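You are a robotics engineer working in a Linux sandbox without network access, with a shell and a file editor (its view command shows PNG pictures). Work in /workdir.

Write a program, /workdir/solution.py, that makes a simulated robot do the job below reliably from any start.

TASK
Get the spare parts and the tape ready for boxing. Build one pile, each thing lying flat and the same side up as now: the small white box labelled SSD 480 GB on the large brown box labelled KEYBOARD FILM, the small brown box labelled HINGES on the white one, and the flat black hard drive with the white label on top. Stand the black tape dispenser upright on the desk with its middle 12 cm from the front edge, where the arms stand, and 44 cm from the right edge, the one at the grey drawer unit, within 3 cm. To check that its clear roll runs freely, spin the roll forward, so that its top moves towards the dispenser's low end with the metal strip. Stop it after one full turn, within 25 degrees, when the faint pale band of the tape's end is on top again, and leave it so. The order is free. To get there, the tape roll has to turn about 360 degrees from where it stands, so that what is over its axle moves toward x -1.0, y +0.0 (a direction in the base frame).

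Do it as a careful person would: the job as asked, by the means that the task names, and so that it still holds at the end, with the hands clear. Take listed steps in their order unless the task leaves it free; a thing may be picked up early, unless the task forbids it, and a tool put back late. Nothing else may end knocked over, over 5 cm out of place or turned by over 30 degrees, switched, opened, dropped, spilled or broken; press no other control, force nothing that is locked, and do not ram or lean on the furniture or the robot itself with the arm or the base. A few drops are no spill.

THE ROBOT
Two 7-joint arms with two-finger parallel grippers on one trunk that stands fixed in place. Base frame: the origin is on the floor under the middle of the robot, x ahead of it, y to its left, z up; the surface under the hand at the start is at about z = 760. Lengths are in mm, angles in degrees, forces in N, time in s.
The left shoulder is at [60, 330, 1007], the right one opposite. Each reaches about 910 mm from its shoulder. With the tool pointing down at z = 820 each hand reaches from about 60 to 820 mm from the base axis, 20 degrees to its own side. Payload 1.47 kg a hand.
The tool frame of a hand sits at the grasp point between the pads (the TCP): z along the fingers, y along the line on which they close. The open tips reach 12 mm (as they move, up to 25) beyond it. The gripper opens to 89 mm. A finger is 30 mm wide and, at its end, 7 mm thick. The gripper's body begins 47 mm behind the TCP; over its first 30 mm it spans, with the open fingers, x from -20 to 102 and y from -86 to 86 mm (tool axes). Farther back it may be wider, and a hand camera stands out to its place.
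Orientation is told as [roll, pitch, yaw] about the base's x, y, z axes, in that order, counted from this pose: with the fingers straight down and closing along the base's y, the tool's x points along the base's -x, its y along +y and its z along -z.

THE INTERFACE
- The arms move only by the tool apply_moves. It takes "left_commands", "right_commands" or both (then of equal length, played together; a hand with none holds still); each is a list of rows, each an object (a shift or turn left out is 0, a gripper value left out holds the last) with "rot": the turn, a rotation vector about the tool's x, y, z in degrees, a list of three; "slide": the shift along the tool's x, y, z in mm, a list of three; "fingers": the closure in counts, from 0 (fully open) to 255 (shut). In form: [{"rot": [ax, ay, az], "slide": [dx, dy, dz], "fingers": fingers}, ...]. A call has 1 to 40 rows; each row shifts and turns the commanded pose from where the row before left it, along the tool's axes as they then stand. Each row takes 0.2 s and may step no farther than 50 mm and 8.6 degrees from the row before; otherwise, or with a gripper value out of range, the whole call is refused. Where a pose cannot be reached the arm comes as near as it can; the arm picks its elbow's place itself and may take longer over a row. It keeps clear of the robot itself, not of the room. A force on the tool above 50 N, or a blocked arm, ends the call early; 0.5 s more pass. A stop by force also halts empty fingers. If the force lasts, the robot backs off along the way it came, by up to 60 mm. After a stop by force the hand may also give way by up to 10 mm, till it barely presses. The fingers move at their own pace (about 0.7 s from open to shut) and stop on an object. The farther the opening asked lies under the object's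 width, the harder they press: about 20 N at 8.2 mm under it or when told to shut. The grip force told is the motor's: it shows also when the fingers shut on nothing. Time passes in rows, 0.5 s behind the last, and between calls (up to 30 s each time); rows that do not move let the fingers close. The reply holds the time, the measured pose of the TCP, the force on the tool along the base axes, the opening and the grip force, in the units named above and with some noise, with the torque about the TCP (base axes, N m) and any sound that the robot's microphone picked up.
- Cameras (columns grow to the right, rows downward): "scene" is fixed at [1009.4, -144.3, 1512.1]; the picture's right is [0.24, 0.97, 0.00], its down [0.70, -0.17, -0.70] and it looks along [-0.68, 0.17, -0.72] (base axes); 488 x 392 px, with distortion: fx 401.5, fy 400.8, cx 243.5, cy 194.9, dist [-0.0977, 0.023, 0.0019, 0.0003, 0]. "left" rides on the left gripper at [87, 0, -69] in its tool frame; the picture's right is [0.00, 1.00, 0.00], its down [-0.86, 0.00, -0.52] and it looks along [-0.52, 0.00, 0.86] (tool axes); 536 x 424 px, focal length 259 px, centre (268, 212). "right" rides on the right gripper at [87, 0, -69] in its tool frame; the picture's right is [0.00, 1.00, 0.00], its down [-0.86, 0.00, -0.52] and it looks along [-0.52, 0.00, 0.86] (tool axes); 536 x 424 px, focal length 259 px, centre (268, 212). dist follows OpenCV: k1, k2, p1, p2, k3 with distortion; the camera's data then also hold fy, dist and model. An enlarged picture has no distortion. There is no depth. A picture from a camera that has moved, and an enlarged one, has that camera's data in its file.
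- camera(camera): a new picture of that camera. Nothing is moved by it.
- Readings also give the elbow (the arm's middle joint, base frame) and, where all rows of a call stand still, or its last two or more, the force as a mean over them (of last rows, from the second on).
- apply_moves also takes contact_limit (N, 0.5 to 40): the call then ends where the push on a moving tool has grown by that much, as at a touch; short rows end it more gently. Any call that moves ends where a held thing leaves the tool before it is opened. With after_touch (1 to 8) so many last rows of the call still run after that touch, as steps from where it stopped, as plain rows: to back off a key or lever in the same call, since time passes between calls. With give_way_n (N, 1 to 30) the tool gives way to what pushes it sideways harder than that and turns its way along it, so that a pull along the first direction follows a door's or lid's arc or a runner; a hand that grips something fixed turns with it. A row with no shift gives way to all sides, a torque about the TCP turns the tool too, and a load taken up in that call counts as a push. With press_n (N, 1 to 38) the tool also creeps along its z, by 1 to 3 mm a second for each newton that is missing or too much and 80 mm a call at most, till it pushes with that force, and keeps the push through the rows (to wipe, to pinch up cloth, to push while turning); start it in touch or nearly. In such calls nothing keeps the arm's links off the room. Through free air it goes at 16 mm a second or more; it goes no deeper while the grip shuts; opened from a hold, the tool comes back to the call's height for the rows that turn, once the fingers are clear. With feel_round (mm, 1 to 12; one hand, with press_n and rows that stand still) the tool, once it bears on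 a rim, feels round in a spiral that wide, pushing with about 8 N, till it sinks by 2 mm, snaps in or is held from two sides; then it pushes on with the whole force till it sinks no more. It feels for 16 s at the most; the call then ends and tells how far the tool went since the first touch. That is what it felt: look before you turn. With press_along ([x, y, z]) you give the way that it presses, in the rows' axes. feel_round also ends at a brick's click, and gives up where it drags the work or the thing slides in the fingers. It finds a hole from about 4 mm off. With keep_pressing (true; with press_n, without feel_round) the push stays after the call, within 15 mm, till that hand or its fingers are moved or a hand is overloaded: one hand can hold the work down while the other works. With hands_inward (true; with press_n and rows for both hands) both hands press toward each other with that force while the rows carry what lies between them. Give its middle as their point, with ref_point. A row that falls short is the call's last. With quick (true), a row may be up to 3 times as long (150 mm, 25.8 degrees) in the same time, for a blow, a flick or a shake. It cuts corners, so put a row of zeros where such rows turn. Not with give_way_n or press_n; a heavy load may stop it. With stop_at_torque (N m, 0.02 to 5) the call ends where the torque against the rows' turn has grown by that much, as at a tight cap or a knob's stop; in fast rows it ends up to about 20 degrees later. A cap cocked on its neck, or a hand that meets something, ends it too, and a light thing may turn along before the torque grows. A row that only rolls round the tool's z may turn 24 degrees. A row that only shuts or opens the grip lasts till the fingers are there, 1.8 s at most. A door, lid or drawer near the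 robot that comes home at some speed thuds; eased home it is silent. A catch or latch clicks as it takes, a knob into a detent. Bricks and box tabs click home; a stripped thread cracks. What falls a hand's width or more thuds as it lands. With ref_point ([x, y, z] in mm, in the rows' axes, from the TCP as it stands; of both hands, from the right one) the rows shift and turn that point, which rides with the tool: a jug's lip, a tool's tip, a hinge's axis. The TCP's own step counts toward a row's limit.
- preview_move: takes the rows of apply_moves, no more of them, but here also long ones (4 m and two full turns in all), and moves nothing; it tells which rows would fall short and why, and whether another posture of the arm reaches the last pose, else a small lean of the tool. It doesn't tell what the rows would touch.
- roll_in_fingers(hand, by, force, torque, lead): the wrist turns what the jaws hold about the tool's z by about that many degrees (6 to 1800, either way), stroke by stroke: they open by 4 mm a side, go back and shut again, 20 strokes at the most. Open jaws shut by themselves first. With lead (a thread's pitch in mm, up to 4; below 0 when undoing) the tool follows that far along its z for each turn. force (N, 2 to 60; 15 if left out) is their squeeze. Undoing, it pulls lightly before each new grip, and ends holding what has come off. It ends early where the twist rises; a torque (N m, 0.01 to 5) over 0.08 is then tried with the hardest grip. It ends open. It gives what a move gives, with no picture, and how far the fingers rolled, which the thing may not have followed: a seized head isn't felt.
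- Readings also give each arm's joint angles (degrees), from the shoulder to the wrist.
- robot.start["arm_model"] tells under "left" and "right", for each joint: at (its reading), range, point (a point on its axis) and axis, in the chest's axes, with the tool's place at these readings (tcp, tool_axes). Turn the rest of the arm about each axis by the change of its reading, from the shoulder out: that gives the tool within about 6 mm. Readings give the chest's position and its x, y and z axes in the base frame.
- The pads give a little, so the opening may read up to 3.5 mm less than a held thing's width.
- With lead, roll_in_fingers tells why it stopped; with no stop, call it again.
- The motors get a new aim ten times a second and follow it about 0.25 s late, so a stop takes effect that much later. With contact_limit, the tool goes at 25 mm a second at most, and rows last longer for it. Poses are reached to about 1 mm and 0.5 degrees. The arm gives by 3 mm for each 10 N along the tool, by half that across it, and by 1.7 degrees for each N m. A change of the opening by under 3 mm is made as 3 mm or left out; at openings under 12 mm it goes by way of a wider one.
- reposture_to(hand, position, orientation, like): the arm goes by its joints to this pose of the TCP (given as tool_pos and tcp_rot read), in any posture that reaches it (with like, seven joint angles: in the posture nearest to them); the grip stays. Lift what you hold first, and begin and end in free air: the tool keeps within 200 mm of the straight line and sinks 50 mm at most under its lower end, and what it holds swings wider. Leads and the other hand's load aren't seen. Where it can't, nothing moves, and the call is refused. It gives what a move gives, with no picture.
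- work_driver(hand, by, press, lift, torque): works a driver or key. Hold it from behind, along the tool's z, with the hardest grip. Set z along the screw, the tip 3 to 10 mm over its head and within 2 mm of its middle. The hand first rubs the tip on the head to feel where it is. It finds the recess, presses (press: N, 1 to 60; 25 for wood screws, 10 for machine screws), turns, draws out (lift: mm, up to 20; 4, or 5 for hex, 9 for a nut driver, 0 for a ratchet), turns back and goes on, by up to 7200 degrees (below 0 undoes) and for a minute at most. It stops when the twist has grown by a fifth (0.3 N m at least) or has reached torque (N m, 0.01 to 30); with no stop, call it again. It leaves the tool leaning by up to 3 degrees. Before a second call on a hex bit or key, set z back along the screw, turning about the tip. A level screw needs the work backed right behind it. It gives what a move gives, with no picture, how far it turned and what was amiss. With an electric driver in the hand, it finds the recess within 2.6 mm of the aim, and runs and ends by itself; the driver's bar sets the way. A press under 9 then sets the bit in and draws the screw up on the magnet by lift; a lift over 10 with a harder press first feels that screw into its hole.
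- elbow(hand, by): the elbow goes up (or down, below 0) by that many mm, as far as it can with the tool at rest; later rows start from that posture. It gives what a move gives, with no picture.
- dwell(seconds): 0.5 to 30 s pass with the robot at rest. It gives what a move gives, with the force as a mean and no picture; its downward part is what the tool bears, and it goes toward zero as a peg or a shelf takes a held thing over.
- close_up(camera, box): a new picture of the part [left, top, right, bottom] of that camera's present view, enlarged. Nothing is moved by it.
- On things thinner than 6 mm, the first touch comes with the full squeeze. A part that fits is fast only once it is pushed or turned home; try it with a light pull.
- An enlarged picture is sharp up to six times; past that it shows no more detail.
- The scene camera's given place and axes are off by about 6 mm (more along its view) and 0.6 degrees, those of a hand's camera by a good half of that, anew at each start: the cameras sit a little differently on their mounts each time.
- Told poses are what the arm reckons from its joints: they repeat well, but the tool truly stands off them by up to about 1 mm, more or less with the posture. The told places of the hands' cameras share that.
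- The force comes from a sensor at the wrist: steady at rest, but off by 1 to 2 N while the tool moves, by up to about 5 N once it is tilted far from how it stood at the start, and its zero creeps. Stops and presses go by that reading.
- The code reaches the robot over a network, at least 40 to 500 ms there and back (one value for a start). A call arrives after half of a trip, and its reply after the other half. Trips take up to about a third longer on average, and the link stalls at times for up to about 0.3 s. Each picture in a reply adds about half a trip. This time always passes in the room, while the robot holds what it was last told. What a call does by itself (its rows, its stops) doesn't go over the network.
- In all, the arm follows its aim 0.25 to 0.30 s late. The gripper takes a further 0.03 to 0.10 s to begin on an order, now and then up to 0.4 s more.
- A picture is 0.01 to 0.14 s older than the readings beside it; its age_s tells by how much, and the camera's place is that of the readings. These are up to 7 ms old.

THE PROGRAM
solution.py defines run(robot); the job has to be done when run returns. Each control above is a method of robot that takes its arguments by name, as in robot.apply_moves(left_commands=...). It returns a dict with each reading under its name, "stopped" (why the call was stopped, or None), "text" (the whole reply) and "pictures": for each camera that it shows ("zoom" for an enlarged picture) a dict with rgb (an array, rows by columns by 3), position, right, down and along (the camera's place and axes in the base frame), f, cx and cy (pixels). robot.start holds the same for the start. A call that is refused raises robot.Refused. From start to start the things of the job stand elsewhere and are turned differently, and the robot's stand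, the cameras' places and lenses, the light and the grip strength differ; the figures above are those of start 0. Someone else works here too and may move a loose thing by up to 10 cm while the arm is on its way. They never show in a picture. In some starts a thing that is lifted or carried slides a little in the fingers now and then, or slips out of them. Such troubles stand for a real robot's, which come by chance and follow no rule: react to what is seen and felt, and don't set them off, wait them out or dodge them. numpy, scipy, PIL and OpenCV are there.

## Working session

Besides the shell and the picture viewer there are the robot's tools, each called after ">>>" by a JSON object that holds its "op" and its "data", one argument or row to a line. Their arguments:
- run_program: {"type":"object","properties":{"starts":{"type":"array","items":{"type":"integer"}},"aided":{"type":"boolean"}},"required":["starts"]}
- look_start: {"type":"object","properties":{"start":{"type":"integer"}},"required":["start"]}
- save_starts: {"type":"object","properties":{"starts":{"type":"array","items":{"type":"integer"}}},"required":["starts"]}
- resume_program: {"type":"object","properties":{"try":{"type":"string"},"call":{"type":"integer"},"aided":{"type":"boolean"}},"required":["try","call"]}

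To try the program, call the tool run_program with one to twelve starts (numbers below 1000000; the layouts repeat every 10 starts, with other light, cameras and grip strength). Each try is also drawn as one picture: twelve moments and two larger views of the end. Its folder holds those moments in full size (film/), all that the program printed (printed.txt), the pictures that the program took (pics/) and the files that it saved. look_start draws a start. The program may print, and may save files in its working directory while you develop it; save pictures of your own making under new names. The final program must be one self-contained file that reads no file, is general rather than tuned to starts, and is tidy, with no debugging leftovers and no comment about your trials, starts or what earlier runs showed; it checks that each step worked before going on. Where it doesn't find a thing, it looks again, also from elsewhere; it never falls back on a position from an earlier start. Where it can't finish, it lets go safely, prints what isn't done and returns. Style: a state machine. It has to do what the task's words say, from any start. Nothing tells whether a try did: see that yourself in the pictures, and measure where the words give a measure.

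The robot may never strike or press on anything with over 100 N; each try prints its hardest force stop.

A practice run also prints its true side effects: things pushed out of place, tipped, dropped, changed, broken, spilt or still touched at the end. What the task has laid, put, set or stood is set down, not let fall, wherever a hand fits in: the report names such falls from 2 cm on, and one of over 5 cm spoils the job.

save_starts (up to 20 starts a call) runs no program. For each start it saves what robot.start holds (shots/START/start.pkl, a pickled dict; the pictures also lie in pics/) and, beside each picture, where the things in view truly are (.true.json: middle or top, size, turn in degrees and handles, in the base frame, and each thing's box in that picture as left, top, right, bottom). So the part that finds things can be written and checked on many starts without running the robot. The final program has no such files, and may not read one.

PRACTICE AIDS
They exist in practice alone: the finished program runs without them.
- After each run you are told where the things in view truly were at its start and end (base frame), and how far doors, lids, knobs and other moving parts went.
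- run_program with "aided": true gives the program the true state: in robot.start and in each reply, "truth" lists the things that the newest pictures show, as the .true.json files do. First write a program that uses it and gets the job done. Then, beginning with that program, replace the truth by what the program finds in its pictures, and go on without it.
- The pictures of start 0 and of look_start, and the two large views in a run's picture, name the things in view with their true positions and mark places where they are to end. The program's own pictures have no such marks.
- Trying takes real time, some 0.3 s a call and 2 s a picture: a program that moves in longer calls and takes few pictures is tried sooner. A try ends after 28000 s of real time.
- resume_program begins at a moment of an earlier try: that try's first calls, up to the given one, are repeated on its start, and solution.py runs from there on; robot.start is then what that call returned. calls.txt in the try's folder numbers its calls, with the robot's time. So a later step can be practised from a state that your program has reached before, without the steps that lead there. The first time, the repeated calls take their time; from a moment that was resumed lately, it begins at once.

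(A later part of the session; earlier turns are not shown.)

View /workdir/dev/m_a.png

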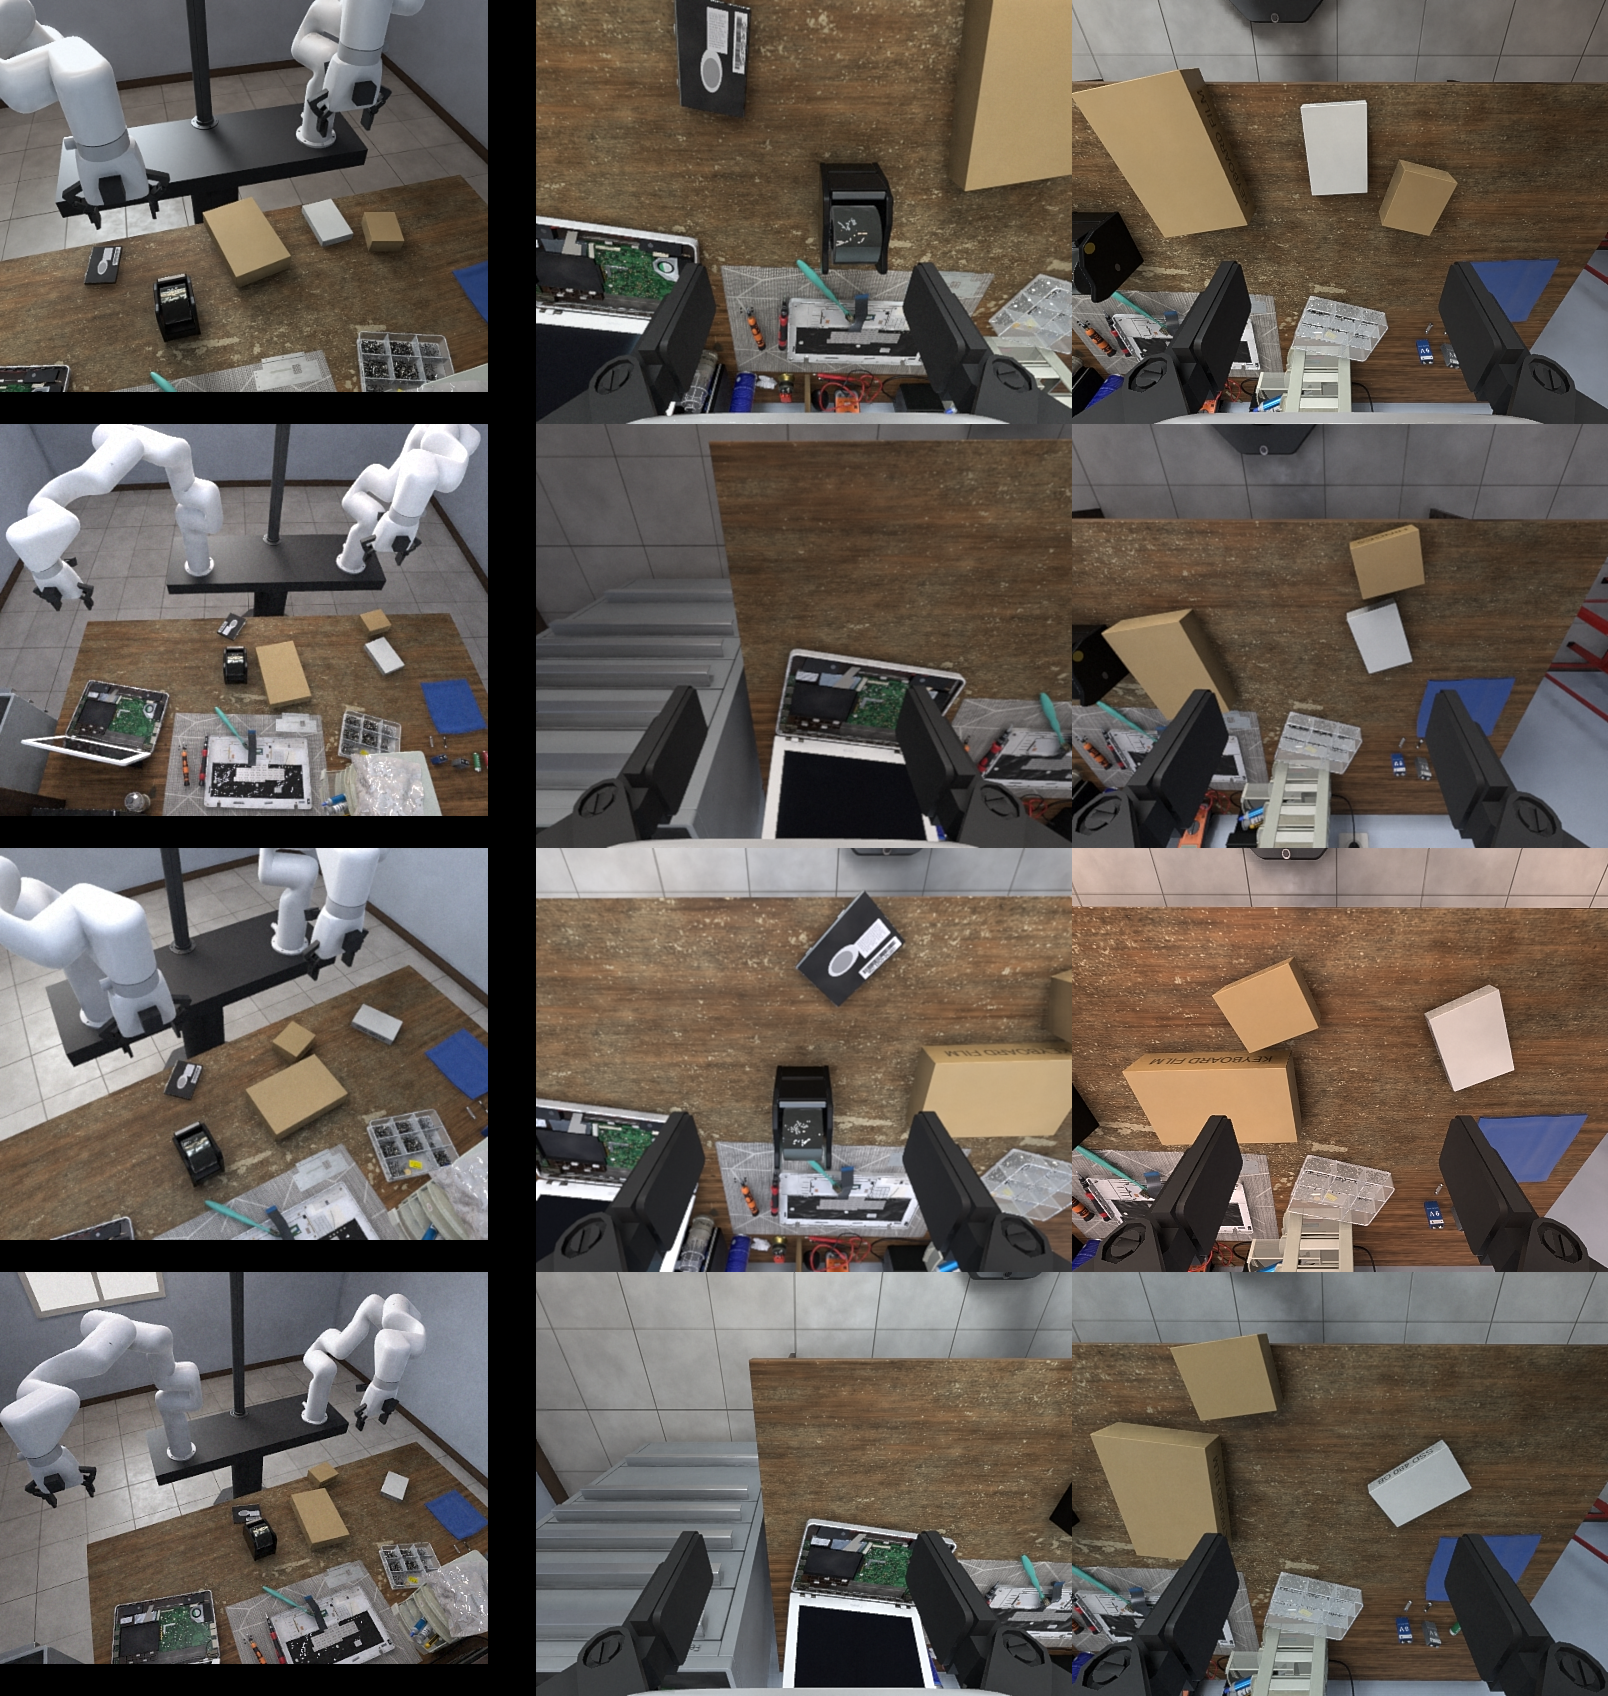

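View /workdir/dev/m_b.png

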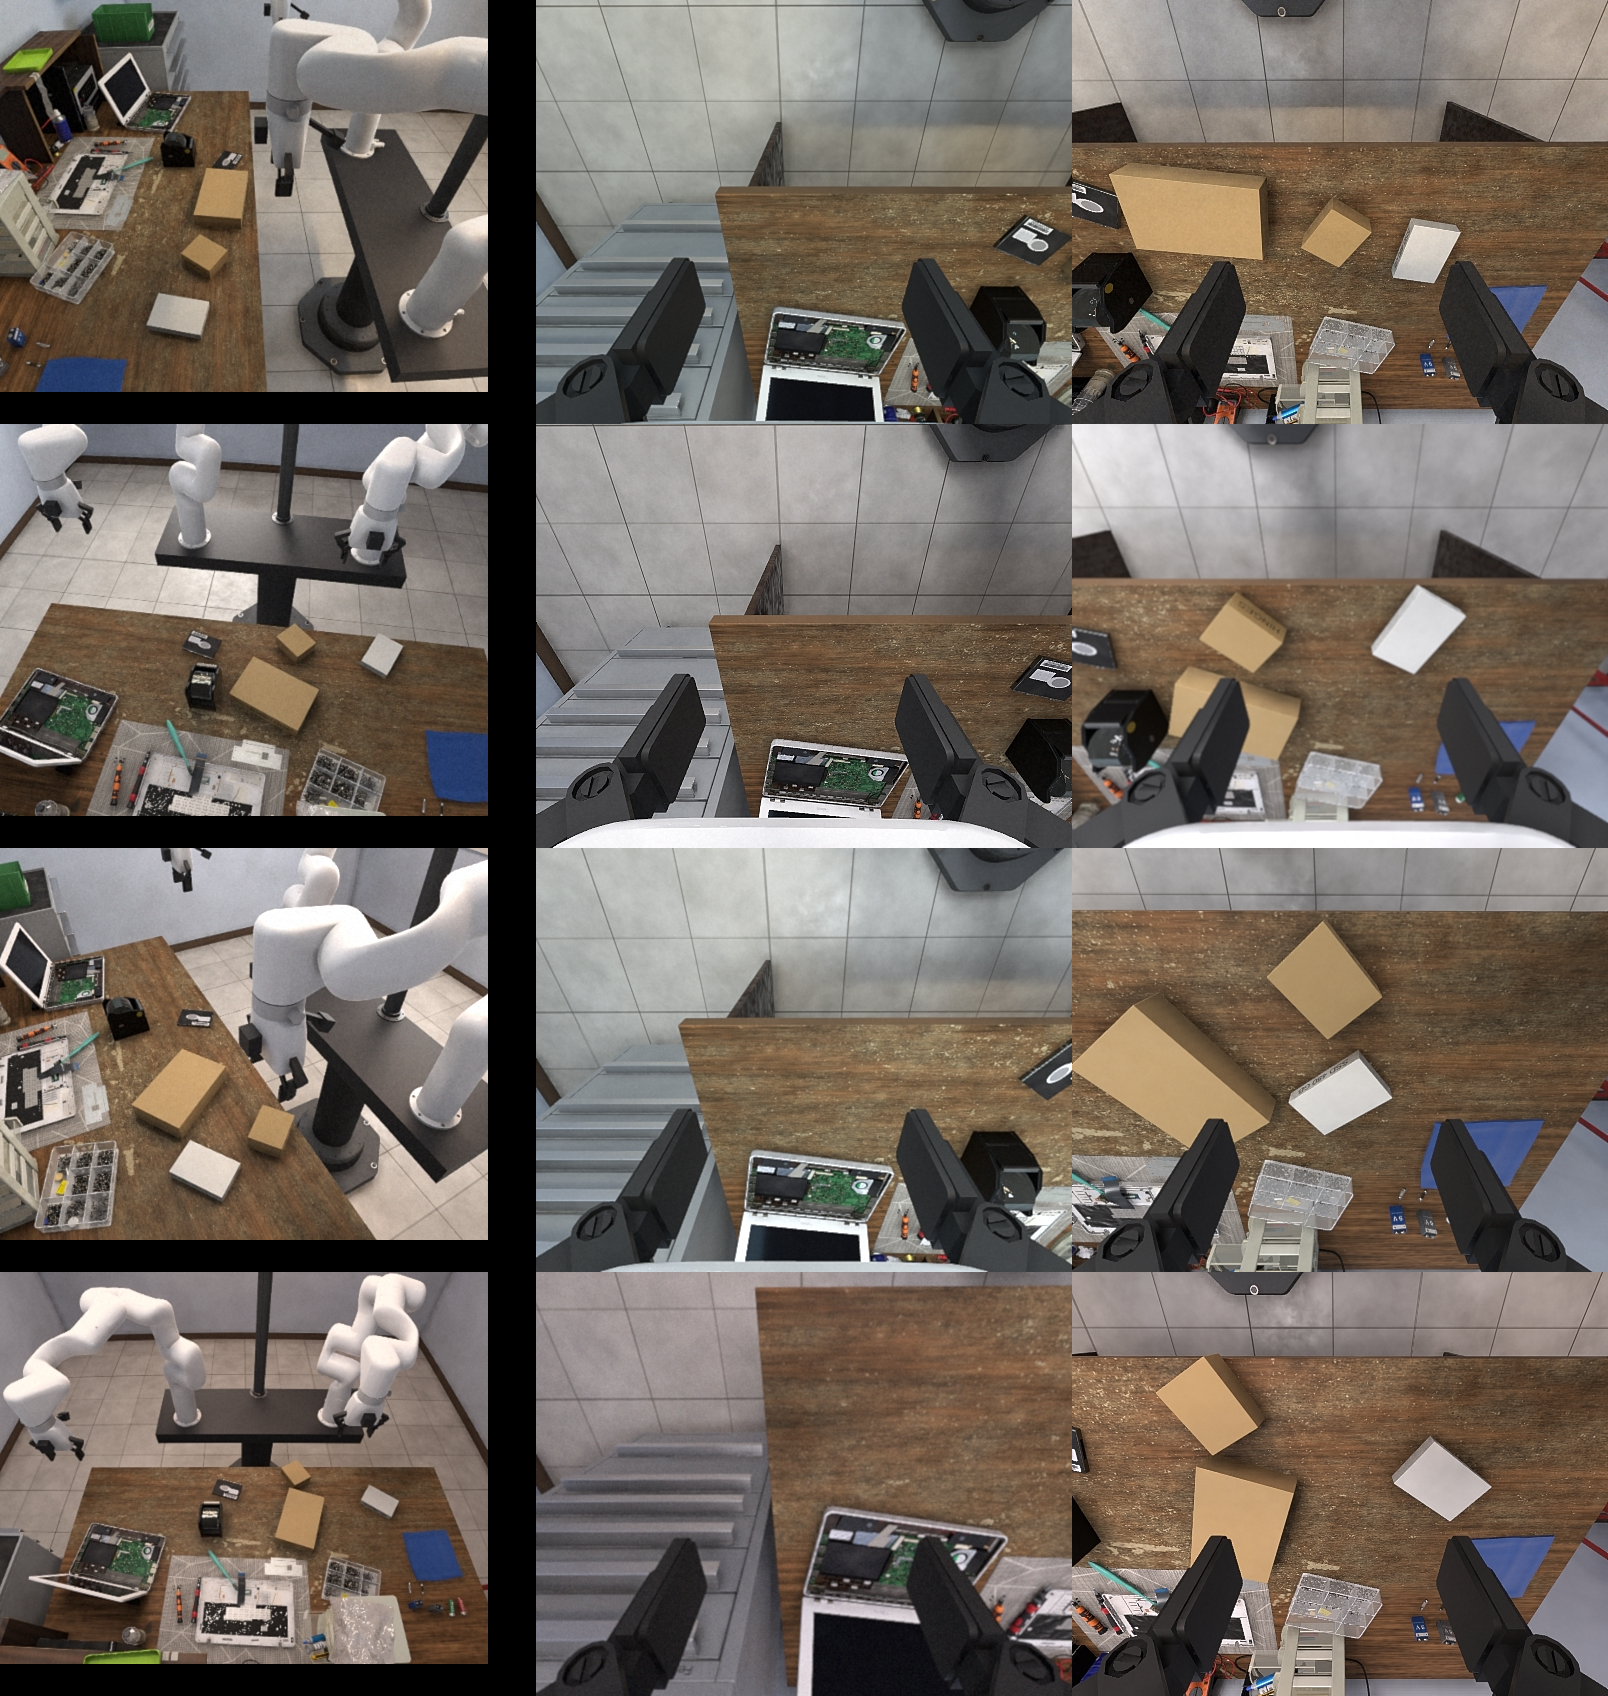

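View /workdir/dev/m_c.png

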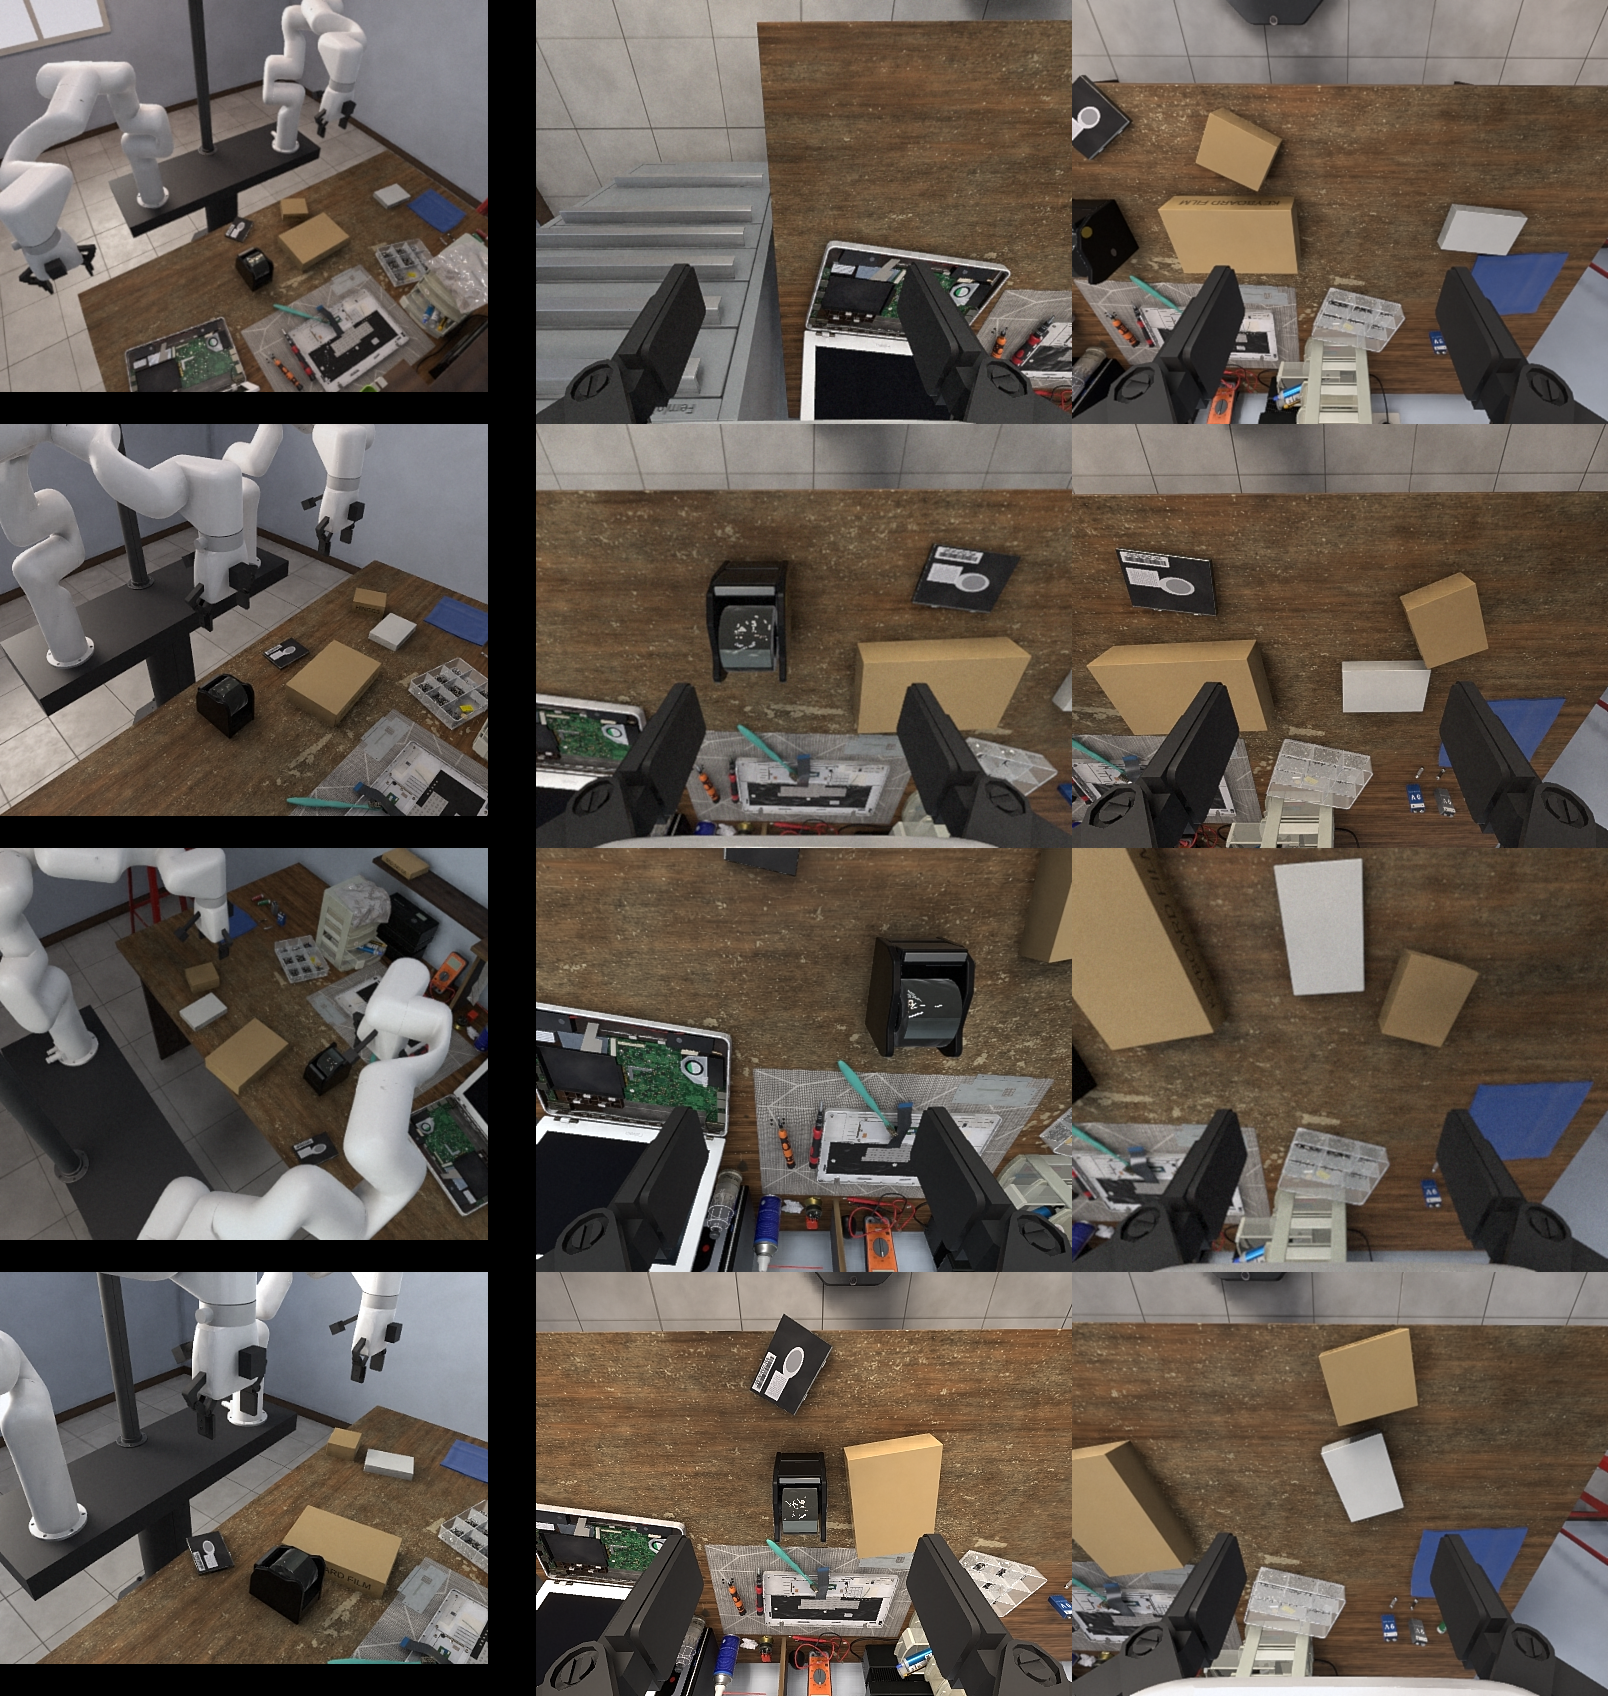

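```bash
cd /workdir; cat > dev/lib0.py <<'E'
import math, pickle, json
import numpy as np, cv2
from scipy.spatial.transform import Rotation as Rot
R0=np.diag([-1.,1.,-1.])
def rot_of(rpy): return Rot.from_euler('xyz',rpy,degrees=True).as_matrix()@R0
def pose(yaw=0,pitch=0,roll=0): return rot_of([roll,pitch,yaw])
CAM=np.array([87.,0,-69])
class Bot:
    def __init__(s,robot):
        s.r=robot; s.last=dict(robot.start); s.n=0
    def upd(s,rep):
        s.last.update(rep); return rep
    def p(s,h): return np.array(s.last[h+'_tool_pos'],float)
    def R(s,h): return rot_of(s.last[h+'_tcp_rot'])
    def rows(s,p,R,p1,R1,step=45,astep=8,fingers=None):
        rv=Rot.from_matrix(R.T@R1).as_rotvec(degrees=True)
        n=max(1,math.ceil(np.linalg.norm(p1-p)/step),math.ceil(np.linalg.norm(rv)/astep))
        d=(p1-p)/n; dR=Rot.from_rotvec(rv/n,degrees=True).as_matrix(); out=[]
        for i in range(n):
            row={'rot':(rv/n).tolist(),'slide':(R.T@d).tolist()}
            if fingers is not None: row['fingers']=int(fingers)
            out.append(row); R=R@dR
        return out
    def go(s,h,p1,R1=None,step=45,fingers=None,**kw):
        p,R=s.p(h),s.R(h)
        if R1 is None: R1=R
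        rows=s.rows(p,R,np.array(p1,float),R1,step,fingers=fingers)
        for i in range(0,len(rows),40):
            rep=s.upd(s.r.apply_moves(**{h+'_commands':rows[i:i+40]},**kw))
            if rep['stopped']: print('stopped',rep['stopped']); break
        print(h,'to',np.round(p1,1),'at',s.p(h),s.last[h+'_tcp_rot'],'F',s.last[h+'_ft_force'],'gap',s.last[h+'_finger_gap'],'t',s.last['time_s'],list(rep.get('pictures',{})))
        return rep
    def fingers(s,h,c):
        rep=s.upd(s.r.apply_moves(**{h+'_commands':[{'fingers':int(c)}]}))
        print('fingers',c,s.last[h+'_finger_gap'],s.last[h+'_finger_force'],s.p(h)); return rep
    def look(s,h,target,dist,R):
        ax=R@np.array([-0.515,0,0.857])
        return s.go(h,np.array(target)-ax*dist-R@CAM,R)
def truth(rep,name):
    return [t for t in rep.get('truth',[]) if t['name']==name]
E
cat > dev/e1.py <<'E'
def run(robot):
    b=Bot(robot)
    print(robot.start.keys()); print(str(robot.start['truth'])[:600])
    roll=np.array(truth(robot.start,'tape roll')[0]['centre'])
    h='right'
    for yaw,pitch,dist in [(0,0,230),(0,31,200),(0,-25,220),(60,-20,230),(90,-25,230),(-60,-20,230)]:
        R=pose(yaw,pitch)
        rep=b.look(h,roll+[0,0,10],dist,R)
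        if yaw==0 and pitch==0: print(rep['text']); print(rep.keys())
        r2=robot.close_up(camera=h,box=[178,140,358,284])
        if yaw==0 and pitch==0: print(r2['text']); print({k:(v if k!='rgb' else v.shape) for k,v in r2['pictures']['zoom'].items()})
E
cat dev/lib0.py dev/e1.py > solution.py
```

```text
(no output)
```

>>> {"op": "run_program", "data": {
  "starts": [9],
  "aided": true
}}

```text
start 9: the program ran to its end; ended at 13 s after 12 calls; force stops 0; side effects: none; picture: runs/002_start9/film.png
truly, at the start (base frame, mm): tape roll middle [534.0, -187.0, 828.0], turned to -0.0 degrees (shut 0.0, open 360.0); spares box middle [649.0, 316.0, 771.0], turned 91.0 degrees; spares box middle [642.0, 43.0, 782.0], turned 93.0 degrees; spares box middle [537.0, 378.0, 780.0], turned 25.0 degrees; hard drive middle [492.0, 53.0, 764.0], turned 172.0 degrees; tape dispenser middle [522.0, -187.0, 810.0], turned -90.0 degrees; bare desk edge top [525.0, -40.0, 760.0], turned -90.0 degrees; old toothbrush middle [810.0, -193.0, 773.0], turned 37.0 degrees; touchpad bracket middle [798.0, 2.0, 762.0], turned -94.0 degrees; keyboard ribbon middle [868.0, -135.0, 772.0], its own corners [[818.0, -122.0, 765.0], [818.0, -146.0, 769.0], [918.0, -149.0, 770.0], [920.0, -125.0, 770.0]], 100% lying open
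truly, at the end (base frame, mm): tape roll middle [534.0, -187.0, 828.0], turned to -0.0 degrees (shut 0.0, open 360.0); spares box middle [649.0, 316.0, 771.0], turned 91.0 degrees; spares box middle [642.0, 43.0, 782.0], turned 93.0 degrees; spares box middle [537.0, 378.0, 780.0], turned 25.0 degrees; hard drive middle [492.0, 53.0, 764.0], turned 172.0 degrees; tape dispenser middle [522.0, -187.0, 810.0], turned -90.0 degrees; bare desk edge top [525.0, -40.0, 760.0], turned -90.0 degrees; old toothbrush middle [810.0, -193.0, 773.0], turned 37.0 degrees; touchpad bracket middle [798.0, 2.0, 762.0], turned -94.0 degrees; keyboard ribbon middle [868.0, -135.0, 772.0], its own corners [[818.0, -122.0, 765.0], [818.0, -146.0, 769.0], [918.0, -149.0, 770.0], [920.0, -125.0, 770.0]], 100% lying open; laptop fan middle [749.0, -448.0, 772.0], turned to -0.0 degrees (shut 0.0, open 360.0)
truly, parts that move: tape roll turns from 0 (shut) to 360 (open) degrees: -0 at the start, -0 to -0 on the way, -0 at the end; laptop fan turns from 0 (shut) to 360 (open) degrees: -0 at the start, -0 to -0 on the way, -0 at the end
p_z': [760.0, 782.0]}, {'name': 'spares box', 'centre': [642.0, 43.0, 782.0], 'size': [200.0, 130.0, 45.0], 'yaw': 93.0, 'tilt': 0, 'foot_top_z': [760.0, 805.0]}, {'name': 'spares box', 'centre': [537.0, 378.0, 780.0], 'size': [90.0, 75.0, 40.0], 'yaw': 25.0, 'tilt': 0, 'foot_top_z': [760.0, 800.0]}, {'name
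right to [ 502.6 -187.   966.1] at [ 502.5 -186.8  966.1] [0.1, 0.2, 0.0] F [-0.2, 0.3, 0.0] gap 88.8 t 1.0 []
time_s: 1.0
left_tool_pos: [470.3, 252.5, 991.4]
left_tcp_rot: [0.0, 0.0, -0.1]
left_ft_force: [0.0, 0.0, 0.1]
left_wrist_torque: [-0.01, 0.0, 0.0]
left_finger_gap: 88.8
left_finger_force: 0.0
left_joint angles: [92.5, -37.2, -66.9, 122.2, -34.8, 77.1, -140.5]
left_elbow: [115.0, 488.8, 1253.1]
right_tool_pos: [502.5, -186.8, 966.1]
right_tcp_rot: [0.1, 0.2, 0.0]
right_ft_force: [-0.2, 0.3, 0.0]
right_wrist_torque: [-0.06, -0.04, -0.01]
right_finger_gap: 88.8
right_finger_force: 0.1
right_joint angles: [17.5, -0.6, 0.4, 117.7, 0.2, 63.0, -162.3]
right_elbow: [107.0, -315.1, 1300.0]
right joints allow a turn about the tool's z of: [330.0, -10.0]
chest position: [0.1, 0.2, 1006.9]
chest axes: [[1.0, 0.0, 0.0], [0.0, 1.0, -0.0001], [0.0, 0.0001, 1.0]]
dict_keys(['stopped', 'text', 'time_s', 'left_tool_pos', 'left_tcp_rot', 'left_ft_force', 'left_wrist_torque', 'left_finger_gap', 'left_finger_force', 'left_joint angles', 'left_elbow', 'right_tool_pos', 'right_tcp_rot', 'right_ft_force', 'right_wrist_torque', 'right_finger_gap', 'right_finger_force', 'right_joint angles', 'right_elbow', "right joints allow a turn about the tool's z of", 'chest position', 'chest axes', 'truth', 'pictures'])
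2.94 times; it has an f, cx and cy of its own
{'position': array([ 415.2, -187.5, 1035.3]), 'right': array([ 1.6e-03,  1.0e+00, -1.0e-04]), 'down': array([ 0.8571, -0.0013,  0.5151]), 'along': array([ 0.5151, -0.001 , -0.8571]), 'f': 763.0, 'cx': 268.0, 'cy': 212.0, 'age_s': 0.024, 'rgb': (424, 536, 3)}
right to [ 573. -187.  934.] at [ 573.1 -187.3  933.8] [-0.1, 30.8, 0.2] F [-0.5, 0.1, -0.1] gap 88.8 t 2.8 []
right to [ 459.6 -187.   935.2] at [ 459.4 -186.   935.2] [-0.2, -25.1, -0.4] F [0.2, -0.1, 0.2] gap 88.8 t 5.0 []
right to [ 497.3 -250.5  947.6] at [ 494.  -244.4  947.2] [0.1, -19.9, 56.0] F [0.5, -0.2, -0.2] gap 88.8 t 7.8 []
right to [ 534.  -269.6  940.8] at [ 494.6 -244.4  947.7] [0.0, -20.0, 55.9] F [0.2, 0.0, -0.2] gap 88.8 t 8.8 []
right to [ 497.3 -123.5  947.6] at [ 496.7 -124.3  948.9] [0.3, -20.0, -60.0] F [0.6, -0.2, 0.5] gap 88.8 t 12.6 []
```

```bash
cd /workdir; ls runs/002_start9 runs/002_start9/pics; cat runs/002_start9/calls.txt | cut -c1-200; cat > dev/grid.py <<'E'
import sys,cv2,numpy as np
out=sys.argv[1]; cols=int(sys.argv[2]); sc=float(sys.argv[3]); fs=sys.argv[4:]
ims=[]
for f in fs:
    im=cv2.imread(f); 
    o=np.zeros((424,536,3),np.uint8)
    if im.shape[0]>424 or im.shape[1]>536:
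        k=min(424/im.shape[0],536/im.shape[1]); im=cv2.resize(im,None,fx=k,fy=k,interpolation=cv2.INTER_AREA)
    o[:im.shape[0],:im.shape[1]]=im[:424,:536]
    o=cv2.resize(o,None,fx=sc,fy=sc,interpolation=cv2.INTER_AREA if sc<1 else cv2.INTER_CUBIC)
    cv2.putText(o,f.split('/')[-1][:-4],(3,12),0,0.45,(0,255,255),1)
    ims.append(o)
while len(ims)%cols: ims.append(np.zeros_like(ims[0]))
cv2.imwrite(out,np.vstack([np.hstack(ims[i:i+cols]) for i in range(0,len(ims),cols)]))
E
python3 dev/grid.py dev/g.png 3 1 runs/002_start9/pics/*zoom*.png
```

```text
runs/002_start9:
calls.txt
film
film.png
pics
printed.txt
solution.py

runs/002_start9/pics:
000_left.json
000_left.png
000_right.json
000_right.png
000_scene.json
000_scene.png
002_zoom.json
002_zoom.png
004_zoom.json
004_zoom.png
006_zoom.json
006_zoom.png
009_zoom.json
009_zoom.png
011_zoom.json
011_zoom.png
014_zoom.json
014_zoom.png
1 1.0 s apply_moves
2 1.1 s close_up
3 2.8 s apply_moves
4 2.9 s close_up
5 5.0 s apply_moves
6 5.1 s close_up
7 7.8 s apply_moves
8 7.9 s close_up
9 8.8 s apply_moves
10 8.9 s close_up
11 12.6 s apply_moves
12 12.7 s close_up
```

View /workdir/dev/g.png

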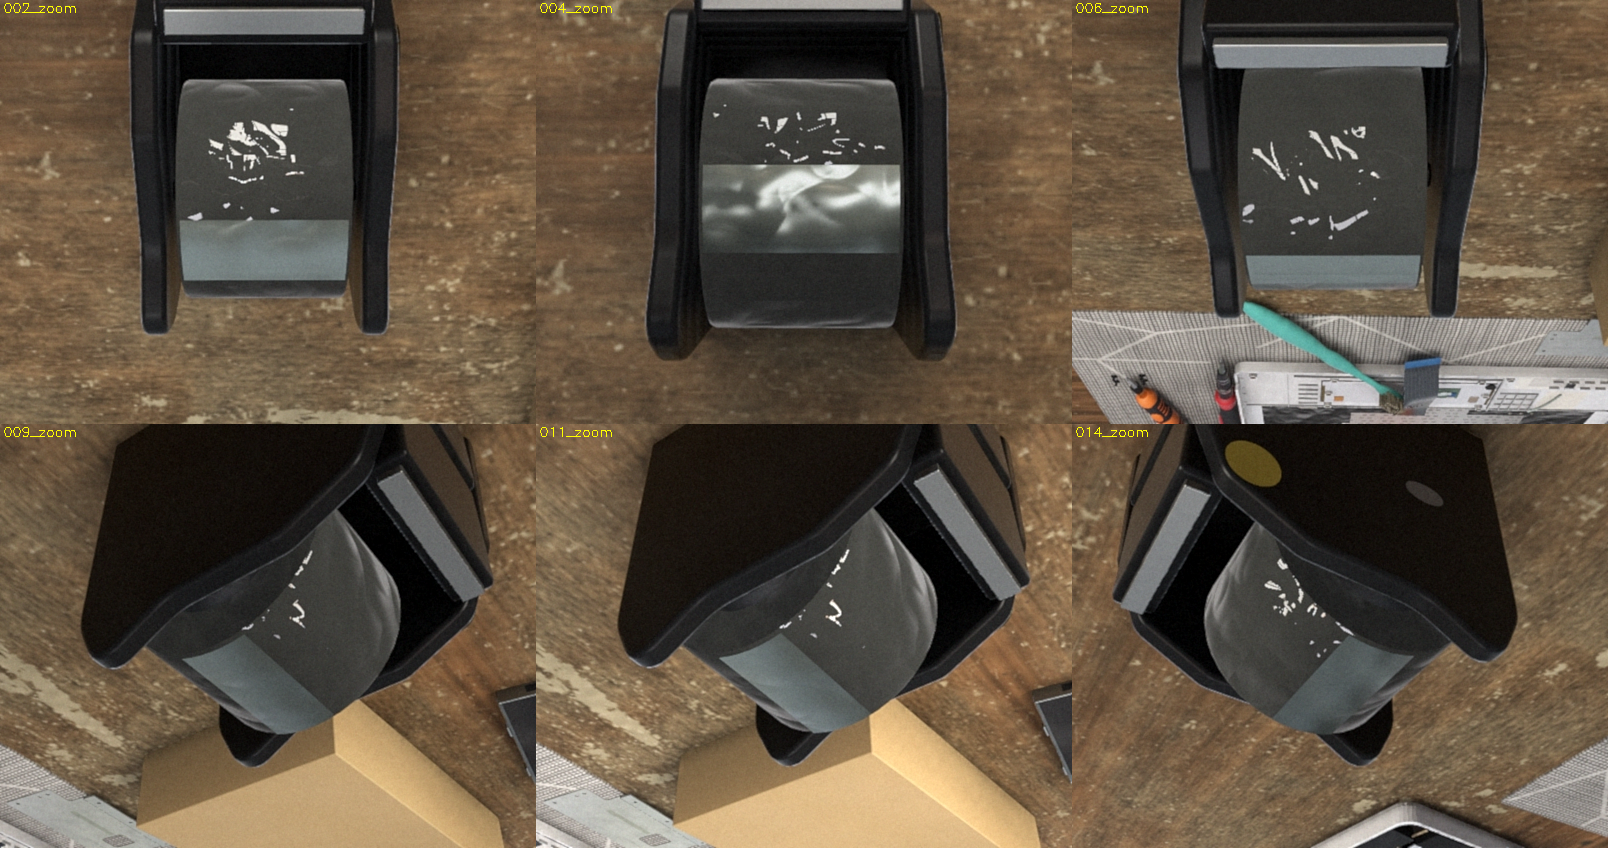

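```bash
cd /workdir; python3 - <<'E'
import pickle,numpy as np
import sys; sys.path.insert(0,'dev')
from lib0 import *
for s in range(20):
    d=pickle.load(open(f'shots/{s}/start.pkl','rb'))
    P=d.get('pictures',d)
    o=[]
    for h in ('left','right'):
        p=P[h]; R=rot_of(d[h+'_tcp_rot'])
        o.append(f"{p['rgb'].shape[:2]} f{p['f']} {np.round(R.T@(p['position']-d[h+'_tool_pos']),0)} {np.round(R.T@p['along'],2)} {p.get('dist')} j{d[h+'_joint angles'][6]:.0f}")
    print(s,*o, P['scene']['rgb'].shape[:2],P['scene']['f'])
E
cat > dev/e2.py <<'E'
def run(robot):
    b=Bot(robot)
    roll=np.array(truth(robot.start,'tape roll')[0]['centre'])
    h='right'
    def pv(h,pts):
        p,R=b.p(h),b.R(h); rows=[]
        for p1,R1 in pts:
            rows+=b.rows(p,R,np.array(p1,float),R1,step=5000,astep=90); p,R=np.array(p1,float),R1
        r=robot.preview_move(**{h+'_commands':rows}); print('PV',{k:v for k,v in r.items() if k!='truth'})
    pv(h,[([500,-200,900],pose(-90)),([500,-200,800],pose(-90))])
    pv(h,[([500,-200,900],pose(-90)),([693,28,900],pose(-90)),([600,28,900],pose(-90))])
    pv(h,[([500,-200,900],pose(120))])
    pv(h,[([470,250,990],pose(0))])
    # finger tip depth
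    b.go(h,[480,-420,950],pose(0))
    for c in (0,20,40,60,80,120,180,255):
        b.go(h,[480,-420,795],pose(0)); b.fingers(h,c)
        r=b.go(h,[480,-420,760],pose(0),step=2,contact_limit=3)
        if c==0: print(r['text'])
        r=b.upd(robot.dwell(seconds=0.5)); print('  tip',c,b.last[h+'_finger_gap'],b.p(h),b.last[h+'_ft_force'])
    b.go(h,[480,-420,900],pose(0)); b.fingers(h,0)
    # side view of the dispenser
    b.go(h,[530,-420,950],pose(0))
    r=b.upd(robot.reposture_to(hand=h,position=[530,-420,950],orientation=[0,0,90])); print(r['text'])
    b.look(h,roll+[-12,0,-10],330,pose(90,-50))
    robot.camera(camera=h)
    robot.close_up(camera=h,box=[198,156,338,268])
    b.go(h,[450,-150,1050],pose(90,0))
    b.go(h,[450,-100,1050],pose(0,0))
    b.look('left',b.p(h)+[0,0,50],330,pose(-90,-59))
    robot.camera(camera='left')
    b.go(h,[450,-100,1050],pose(90,0))
    robot.camera(camera='left')
    b.fingers(h,60)
    robot.camera(camera='left')
    b.fingers(h,255)
    robot.camera(camera='left')
E
cat dev/lib0.py dev/e2.py > solution.py
```

```text
0 (424, 536) f259.1 [ 87.   1. -69.] [-0.52 -0.    0.86] None j-143 (424, 536) f259.1 [ 86.  -0. -69.] [-0.52 -0.    0.86] None j-147 (392, 488) 401.5
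1 (424, 536) f259.1 [ 87.   1. -69.] [-0.52  0.    0.86] None j-146 (424, 536) f259.1 [ 86.   0. -69.] [-0.51 -0.    0.86] None j141 (392, 488) 313.5
2 (424, 536) f259.1 [ 87.   1. -70.] [-0.52  0.    0.86] None j-153 (424, 536) f259.1 [ 86.   1. -69.] [-0.52  0.    0.86] None j-141 (392, 488) 377.6
3 (424, 536) f259.1 [ 86.   1. -69.] [-0.52 -0.    0.86] None j-140 (424, 536) f259.1 [ 86.  -0. -69.] [-0.52 -0.    0.86] None j136 (392, 488) 309.1
4 (424, 536) f259.1 [ 87.  -1. -69.] [-0.52 -0.    0.86] None j-144 (424, 536) f259.1 [ 88.   0. -69.] [-0.52  0.    0.86] None j138 (392, 488) 348.6
5 (424, 536) f259.1 [ 87.  -1. -69.] [-0.52 -0.    0.86] None j-143 (424, 536) f259.1 [ 88.  -0. -69.] [-0.52 -0.    0.86] None j139 (392, 488) 369.8
6 (424, 536) f259.1 [ 86.   1. -69.] [-0.52 -0.    0.86] None j-154 (424, 536) f259.1 [ 86.  -1. -69.] [-0.52 -0.    0.86] None j141 (392, 488) 358.7
7 (424, 536) f259.1 [ 86.   0. -69.] [-0.52  0.    0.86] None j-163 (424, 536) f259.1 [ 86.  -1. -70.] [-0.52  0.    0.86] None j142 (392, 488) 307.3
8 (424, 536) f259.1 [ 86.   1. -69.] [-0.52 -0.    0.86] None j-157 (424, 536) f259.1 [ 86.  -1. -69.] [-0.52  0.    0.86] None j142 (392, 488) 324.9
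9 (424, 536) f259.1 [ 86.  -1. -69.] [-0.52 -0.    0.86] None j-140 (424, 536) f259.1 [ 88.  -0. -69.] [-0.52 -0.    0.86] None j-155 (392, 488) 387.8
10 (424, 536) f259.1 [ 87.  -0. -69.] [-0.52  0.    0.86] None j-164 (424, 536) f259.1 [ 87.   1. -69.] [-0.52 -0.    0.86] None j-144 (392, 488) 472.0
11 (424, 536) f259.1 [ 86.   0. -70.] [-0.52 -0.    0.86] None j-140 (424, 536) f259.1 [ 87.  -1. -69.] [-0.52 -0.    0.86] None j-147 (392, 488) 423.3
12 (424, 536) f259.1 [ 87.   0. -69.] [-0.52 -0.    0.86] None j-143 (424, 536) f259.1 [ 86.   0. -69.] [-0.52 -0.    0.86] None j134 (392, 488) 472.0
13 (424, 536) f259.1 [ 87.  -0. -70.] [-0.52 -0.    0.86] None j-147 (424, 536) f259.1 [ 87.   1. -69.] [-0.52 -0.    0.86] None j136 (392, 488) 307.0
14 (424, 536) f259.1 [ 87.   1. -69.] [-0.52 -0.    0.86] None j-151 (424, 536) f259.1 [ 86.   1. -69.] [-0.52 -0.    0.86] None j139 (392, 488) 323.4
15 (424, 536) f259.1 [ 87.   1. -69.] [-0.52  0.    0.86] None j-150 (424, 536) f259.1 [ 86.   1. -69.] [-0.52  0.    0.86] None j-145 (392, 488) 405.0
16 (424, 536) f259.1 [ 86.   1. -70.] [-0.52 -0.    0.86] None j-138 (424, 536) f259.1 [ 86.  -1. -69.] [-0.52 -0.    0.86] None j133 (392, 488) 472.0
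17 (424, 536) f259.1 [ 87.  -1. -70.] [-0.52  0.    0.86] None j-161 (424, 536) f259.1 [ 87.   1. -69.] [-0.52  0.    0.86] None j142 (392, 488) 349.1
18 (424, 536) f259.1 [ 86.   1. -69.] [-0.52  0.    0.86] None j-154 (424, 536) f259.1 [ 86.  -0. -69.] [-0.52 -0.    0.86] None j-141 (392, 488) 351.8
19 (424, 536) f259.1 [ 88.  -0. -69.] [-0.52  0.    0.86] None j-143 (424, 536) f259.1 [ 87.   1. -69.] [-0.52  0.    0.86] None j-147 (392, 488) 378.7
```

>>> {"op": "run_program", "data": {
  "starts": [9],
  "aided": true
}}

```text
start 9: the program ran to its end; ended at 75 s after 54 calls; force stops 0; side effects: none; picture: runs/003_start9/film.png
truly, at the start (base frame, mm): tape roll middle [534.0, -187.0, 828.0], turned to -0.0 degrees (shut 0.0, open 360.0); spares box middle [649.0, 316.0, 771.0], turned 91.0 degrees; spares box middle [642.0, 43.0, 782.0], turned 93.0 degrees; spares box middle [537.0, 378.0, 780.0], turned 25.0 degrees; hard drive middle [492.0, 53.0, 764.0], turned 172.0 degrees; tape dispenser middle [522.0, -187.0, 810.0], turned -90.0 degrees; bare desk edge top [525.0, -40.0, 760.0], turned -90.0 degrees; old toothbrush middle [810.0, -193.0, 773.0], turned 37.0 degrees; touchpad bracket middle [798.0, 2.0, 762.0], turned -94.0 degrees; keyboard ribbon middle [868.0, -135.0, 772.0], its own corners [[818.0, -122.0, 765.0], [818.0, -146.0, 769.0], [918.0, -149.0, 770.0], [920.0, -125.0, 770.0]], 100% lying open
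truly, at the end (base frame, mm): tape roll middle [534.0, -187.0, 828.0], turned to -0.0 degrees (shut 0.0, open 360.0); spares box middle [649.0, 316.0, 771.0], turned 91.0 degrees; spares box middle [642.0, 43.0, 782.0], turned 93.0 degrees; spares box middle [537.0, 378.0, 780.0], turned 25.0 degrees; hard drive middle [492.0, 53.0, 764.0], turned 172.0 degrees; tape dispenser middle [522.0, -187.0, 810.0], turned -90.0 degrees; bare desk edge top [525.0, -40.0, 760.0], turned -90.0 degrees
truly, parts that move: tape roll turns from 0 (shut) to 360 (open) degrees: -0 at the start, -0 to -0 on the way, -0 at the end; laptop fan turns from 0 (shut) to 360 (open) degrees: -0 at the start, -0 to -0 on the way, -0 at the end; laptop lid turns from 0 (shut) to 130 (open) degrees: 108.5 at the start, 108.5 to 108.5 on the way, 108.5 at the end
] [0.2, 0.2, 0.0] F [-0.2, -0.4, 0.2] gap 46.8 t 38.7 []
fingers 180 25.9 0.1 [ 479.9 -419.7  794.6]
stopped stopped in row 8 (right hand): the force on the tool changed by as much as was asked; the commanded pose now lies on the row's line, as far along as the tool got
right to [ 480 -420  760] at [ 480.  -419.6  784.5] [-0.1, 0.0, 0.0] F [-0.4, -0.3, 0.8] gap 25.9 t 42.0 []
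  tip 180 25.9 [ 479.9 -419.6  784.5] [-0.2, -0.1, 0.4]
right to [ 480 -420  795] at [ 479.7 -420.6  794.7] [-0.1, -0.1, 0.0] F [-0.2, -0.5, -0.1] gap 25.9 t 43.9 []
fingers 255 0.0 19.5 [ 479.6 -420.4  794.6]
stopped stopped in row 8 (right hand): the force on the tool changed by as much as was asked; the commanded pose now lies on the row's line, as far along as the tool got
right to [ 480 -420  760] at [ 480.  -420.1  784. ] [0.0, -0.2, 0.0] F [-0.1, 0.0, 0.2] gap 0.0 t 47.1 []
  tip 255 0.0 [ 479.8 -420.2  783.9] [-0.3, 0.2, 0.4]
right to [ 480 -420  900] at [ 480.2 -420.5  899.9] [0.0, 0.2, 0.0] F [-0.1, -0.1, -0.1] gap 0.0 t 49.4 []
fingers 0 88.3 0.1 [ 480.5 -420.3  899.9]
right to [ 530 -420  950] at [ 530.  -419.4  950.6] [0.0, 0.2, 0.0] F [0.0, 0.0, 0.1] gap 88.3 t 51.9 []
time_s: 57.5
left_tool_pos: [470.3, 252.4, 991.4]
left_tcp_rot: [0.0, 0.0, -0.1]
left_ft_force: [0.0, 0.6, 0.3]
left_wrist_torque: [-0.09, 0.0, 0.01]
left_finger_gap: 88.8
left_finger_force: 0.0
left_joint angles: [92.5, -37.2, -66.9, 122.2, -34.8, 77.0, -140.5]
left_elbow: [114.9, 488.8, 1253.0]
right_tool_pos: [530.4, -419.9, 950.0]
right_tcp_rot: [0.0, 0.1, 90.2]
right_ft_force: [-0.4, 0.0, 0.2]
right_wrist_torque: [0.01, -0.07, 0.0]
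right_finger_gap: 88.3
right_finger_force: 0.1
right_joint angles: [-6.8, 2.7, -4.1, 116.7, 0.1, 60.6, 78.9]
right_elbow: [125.0, -341.9, 1297.1]
chest position: [0.1, 0.1, 1006.9]
chest axes: [[1.0, 0.0, 0.0], [0.0, 1.0, 0.0], [0.0, 0.0, 1.0]]
right to [ 522.  -404.1  891.9] at [ 521.6 -404.6  891.3] [0.0, -50.1, 89.8] F [0.3, 0.4, -0.2] gap 88.3 t 59.7 []
right to [ 450 -150 1050] at [ 449.8 -150.3 1050.7] [0.1, 0.1, 89.7] F [-0.3, 0.6, -0.1] gap 88.3 t 62.1 []
right to [ 450 -100 1050] at [ 450.4  -98.9 1048.7] [0.0, 0.0, 0.4] F [-0.5, -0.3, 0.2] gap 88.3 t 65.4 []
left to [ 450.4  127.1 1137.7] at [ 453.9  150.3 1110.2] [-11.9, -48.3, -64.4] F [0.4, 0.7, 0.6] gap 88.8 t 68.4 []
right to [ 450 -100 1050] at [ 449.8  -99.6 1050.4] [0.1, 0.0, 90.2] F [-0.4, -0.2, 0.0] gap 88.3 t 71.6 []
fingers 60 67.6 0.1 [ 449.9  -99.3 1050.9]
fingers 255 0.0 19.6 [ 449.9  -99.3 1050.9]
```

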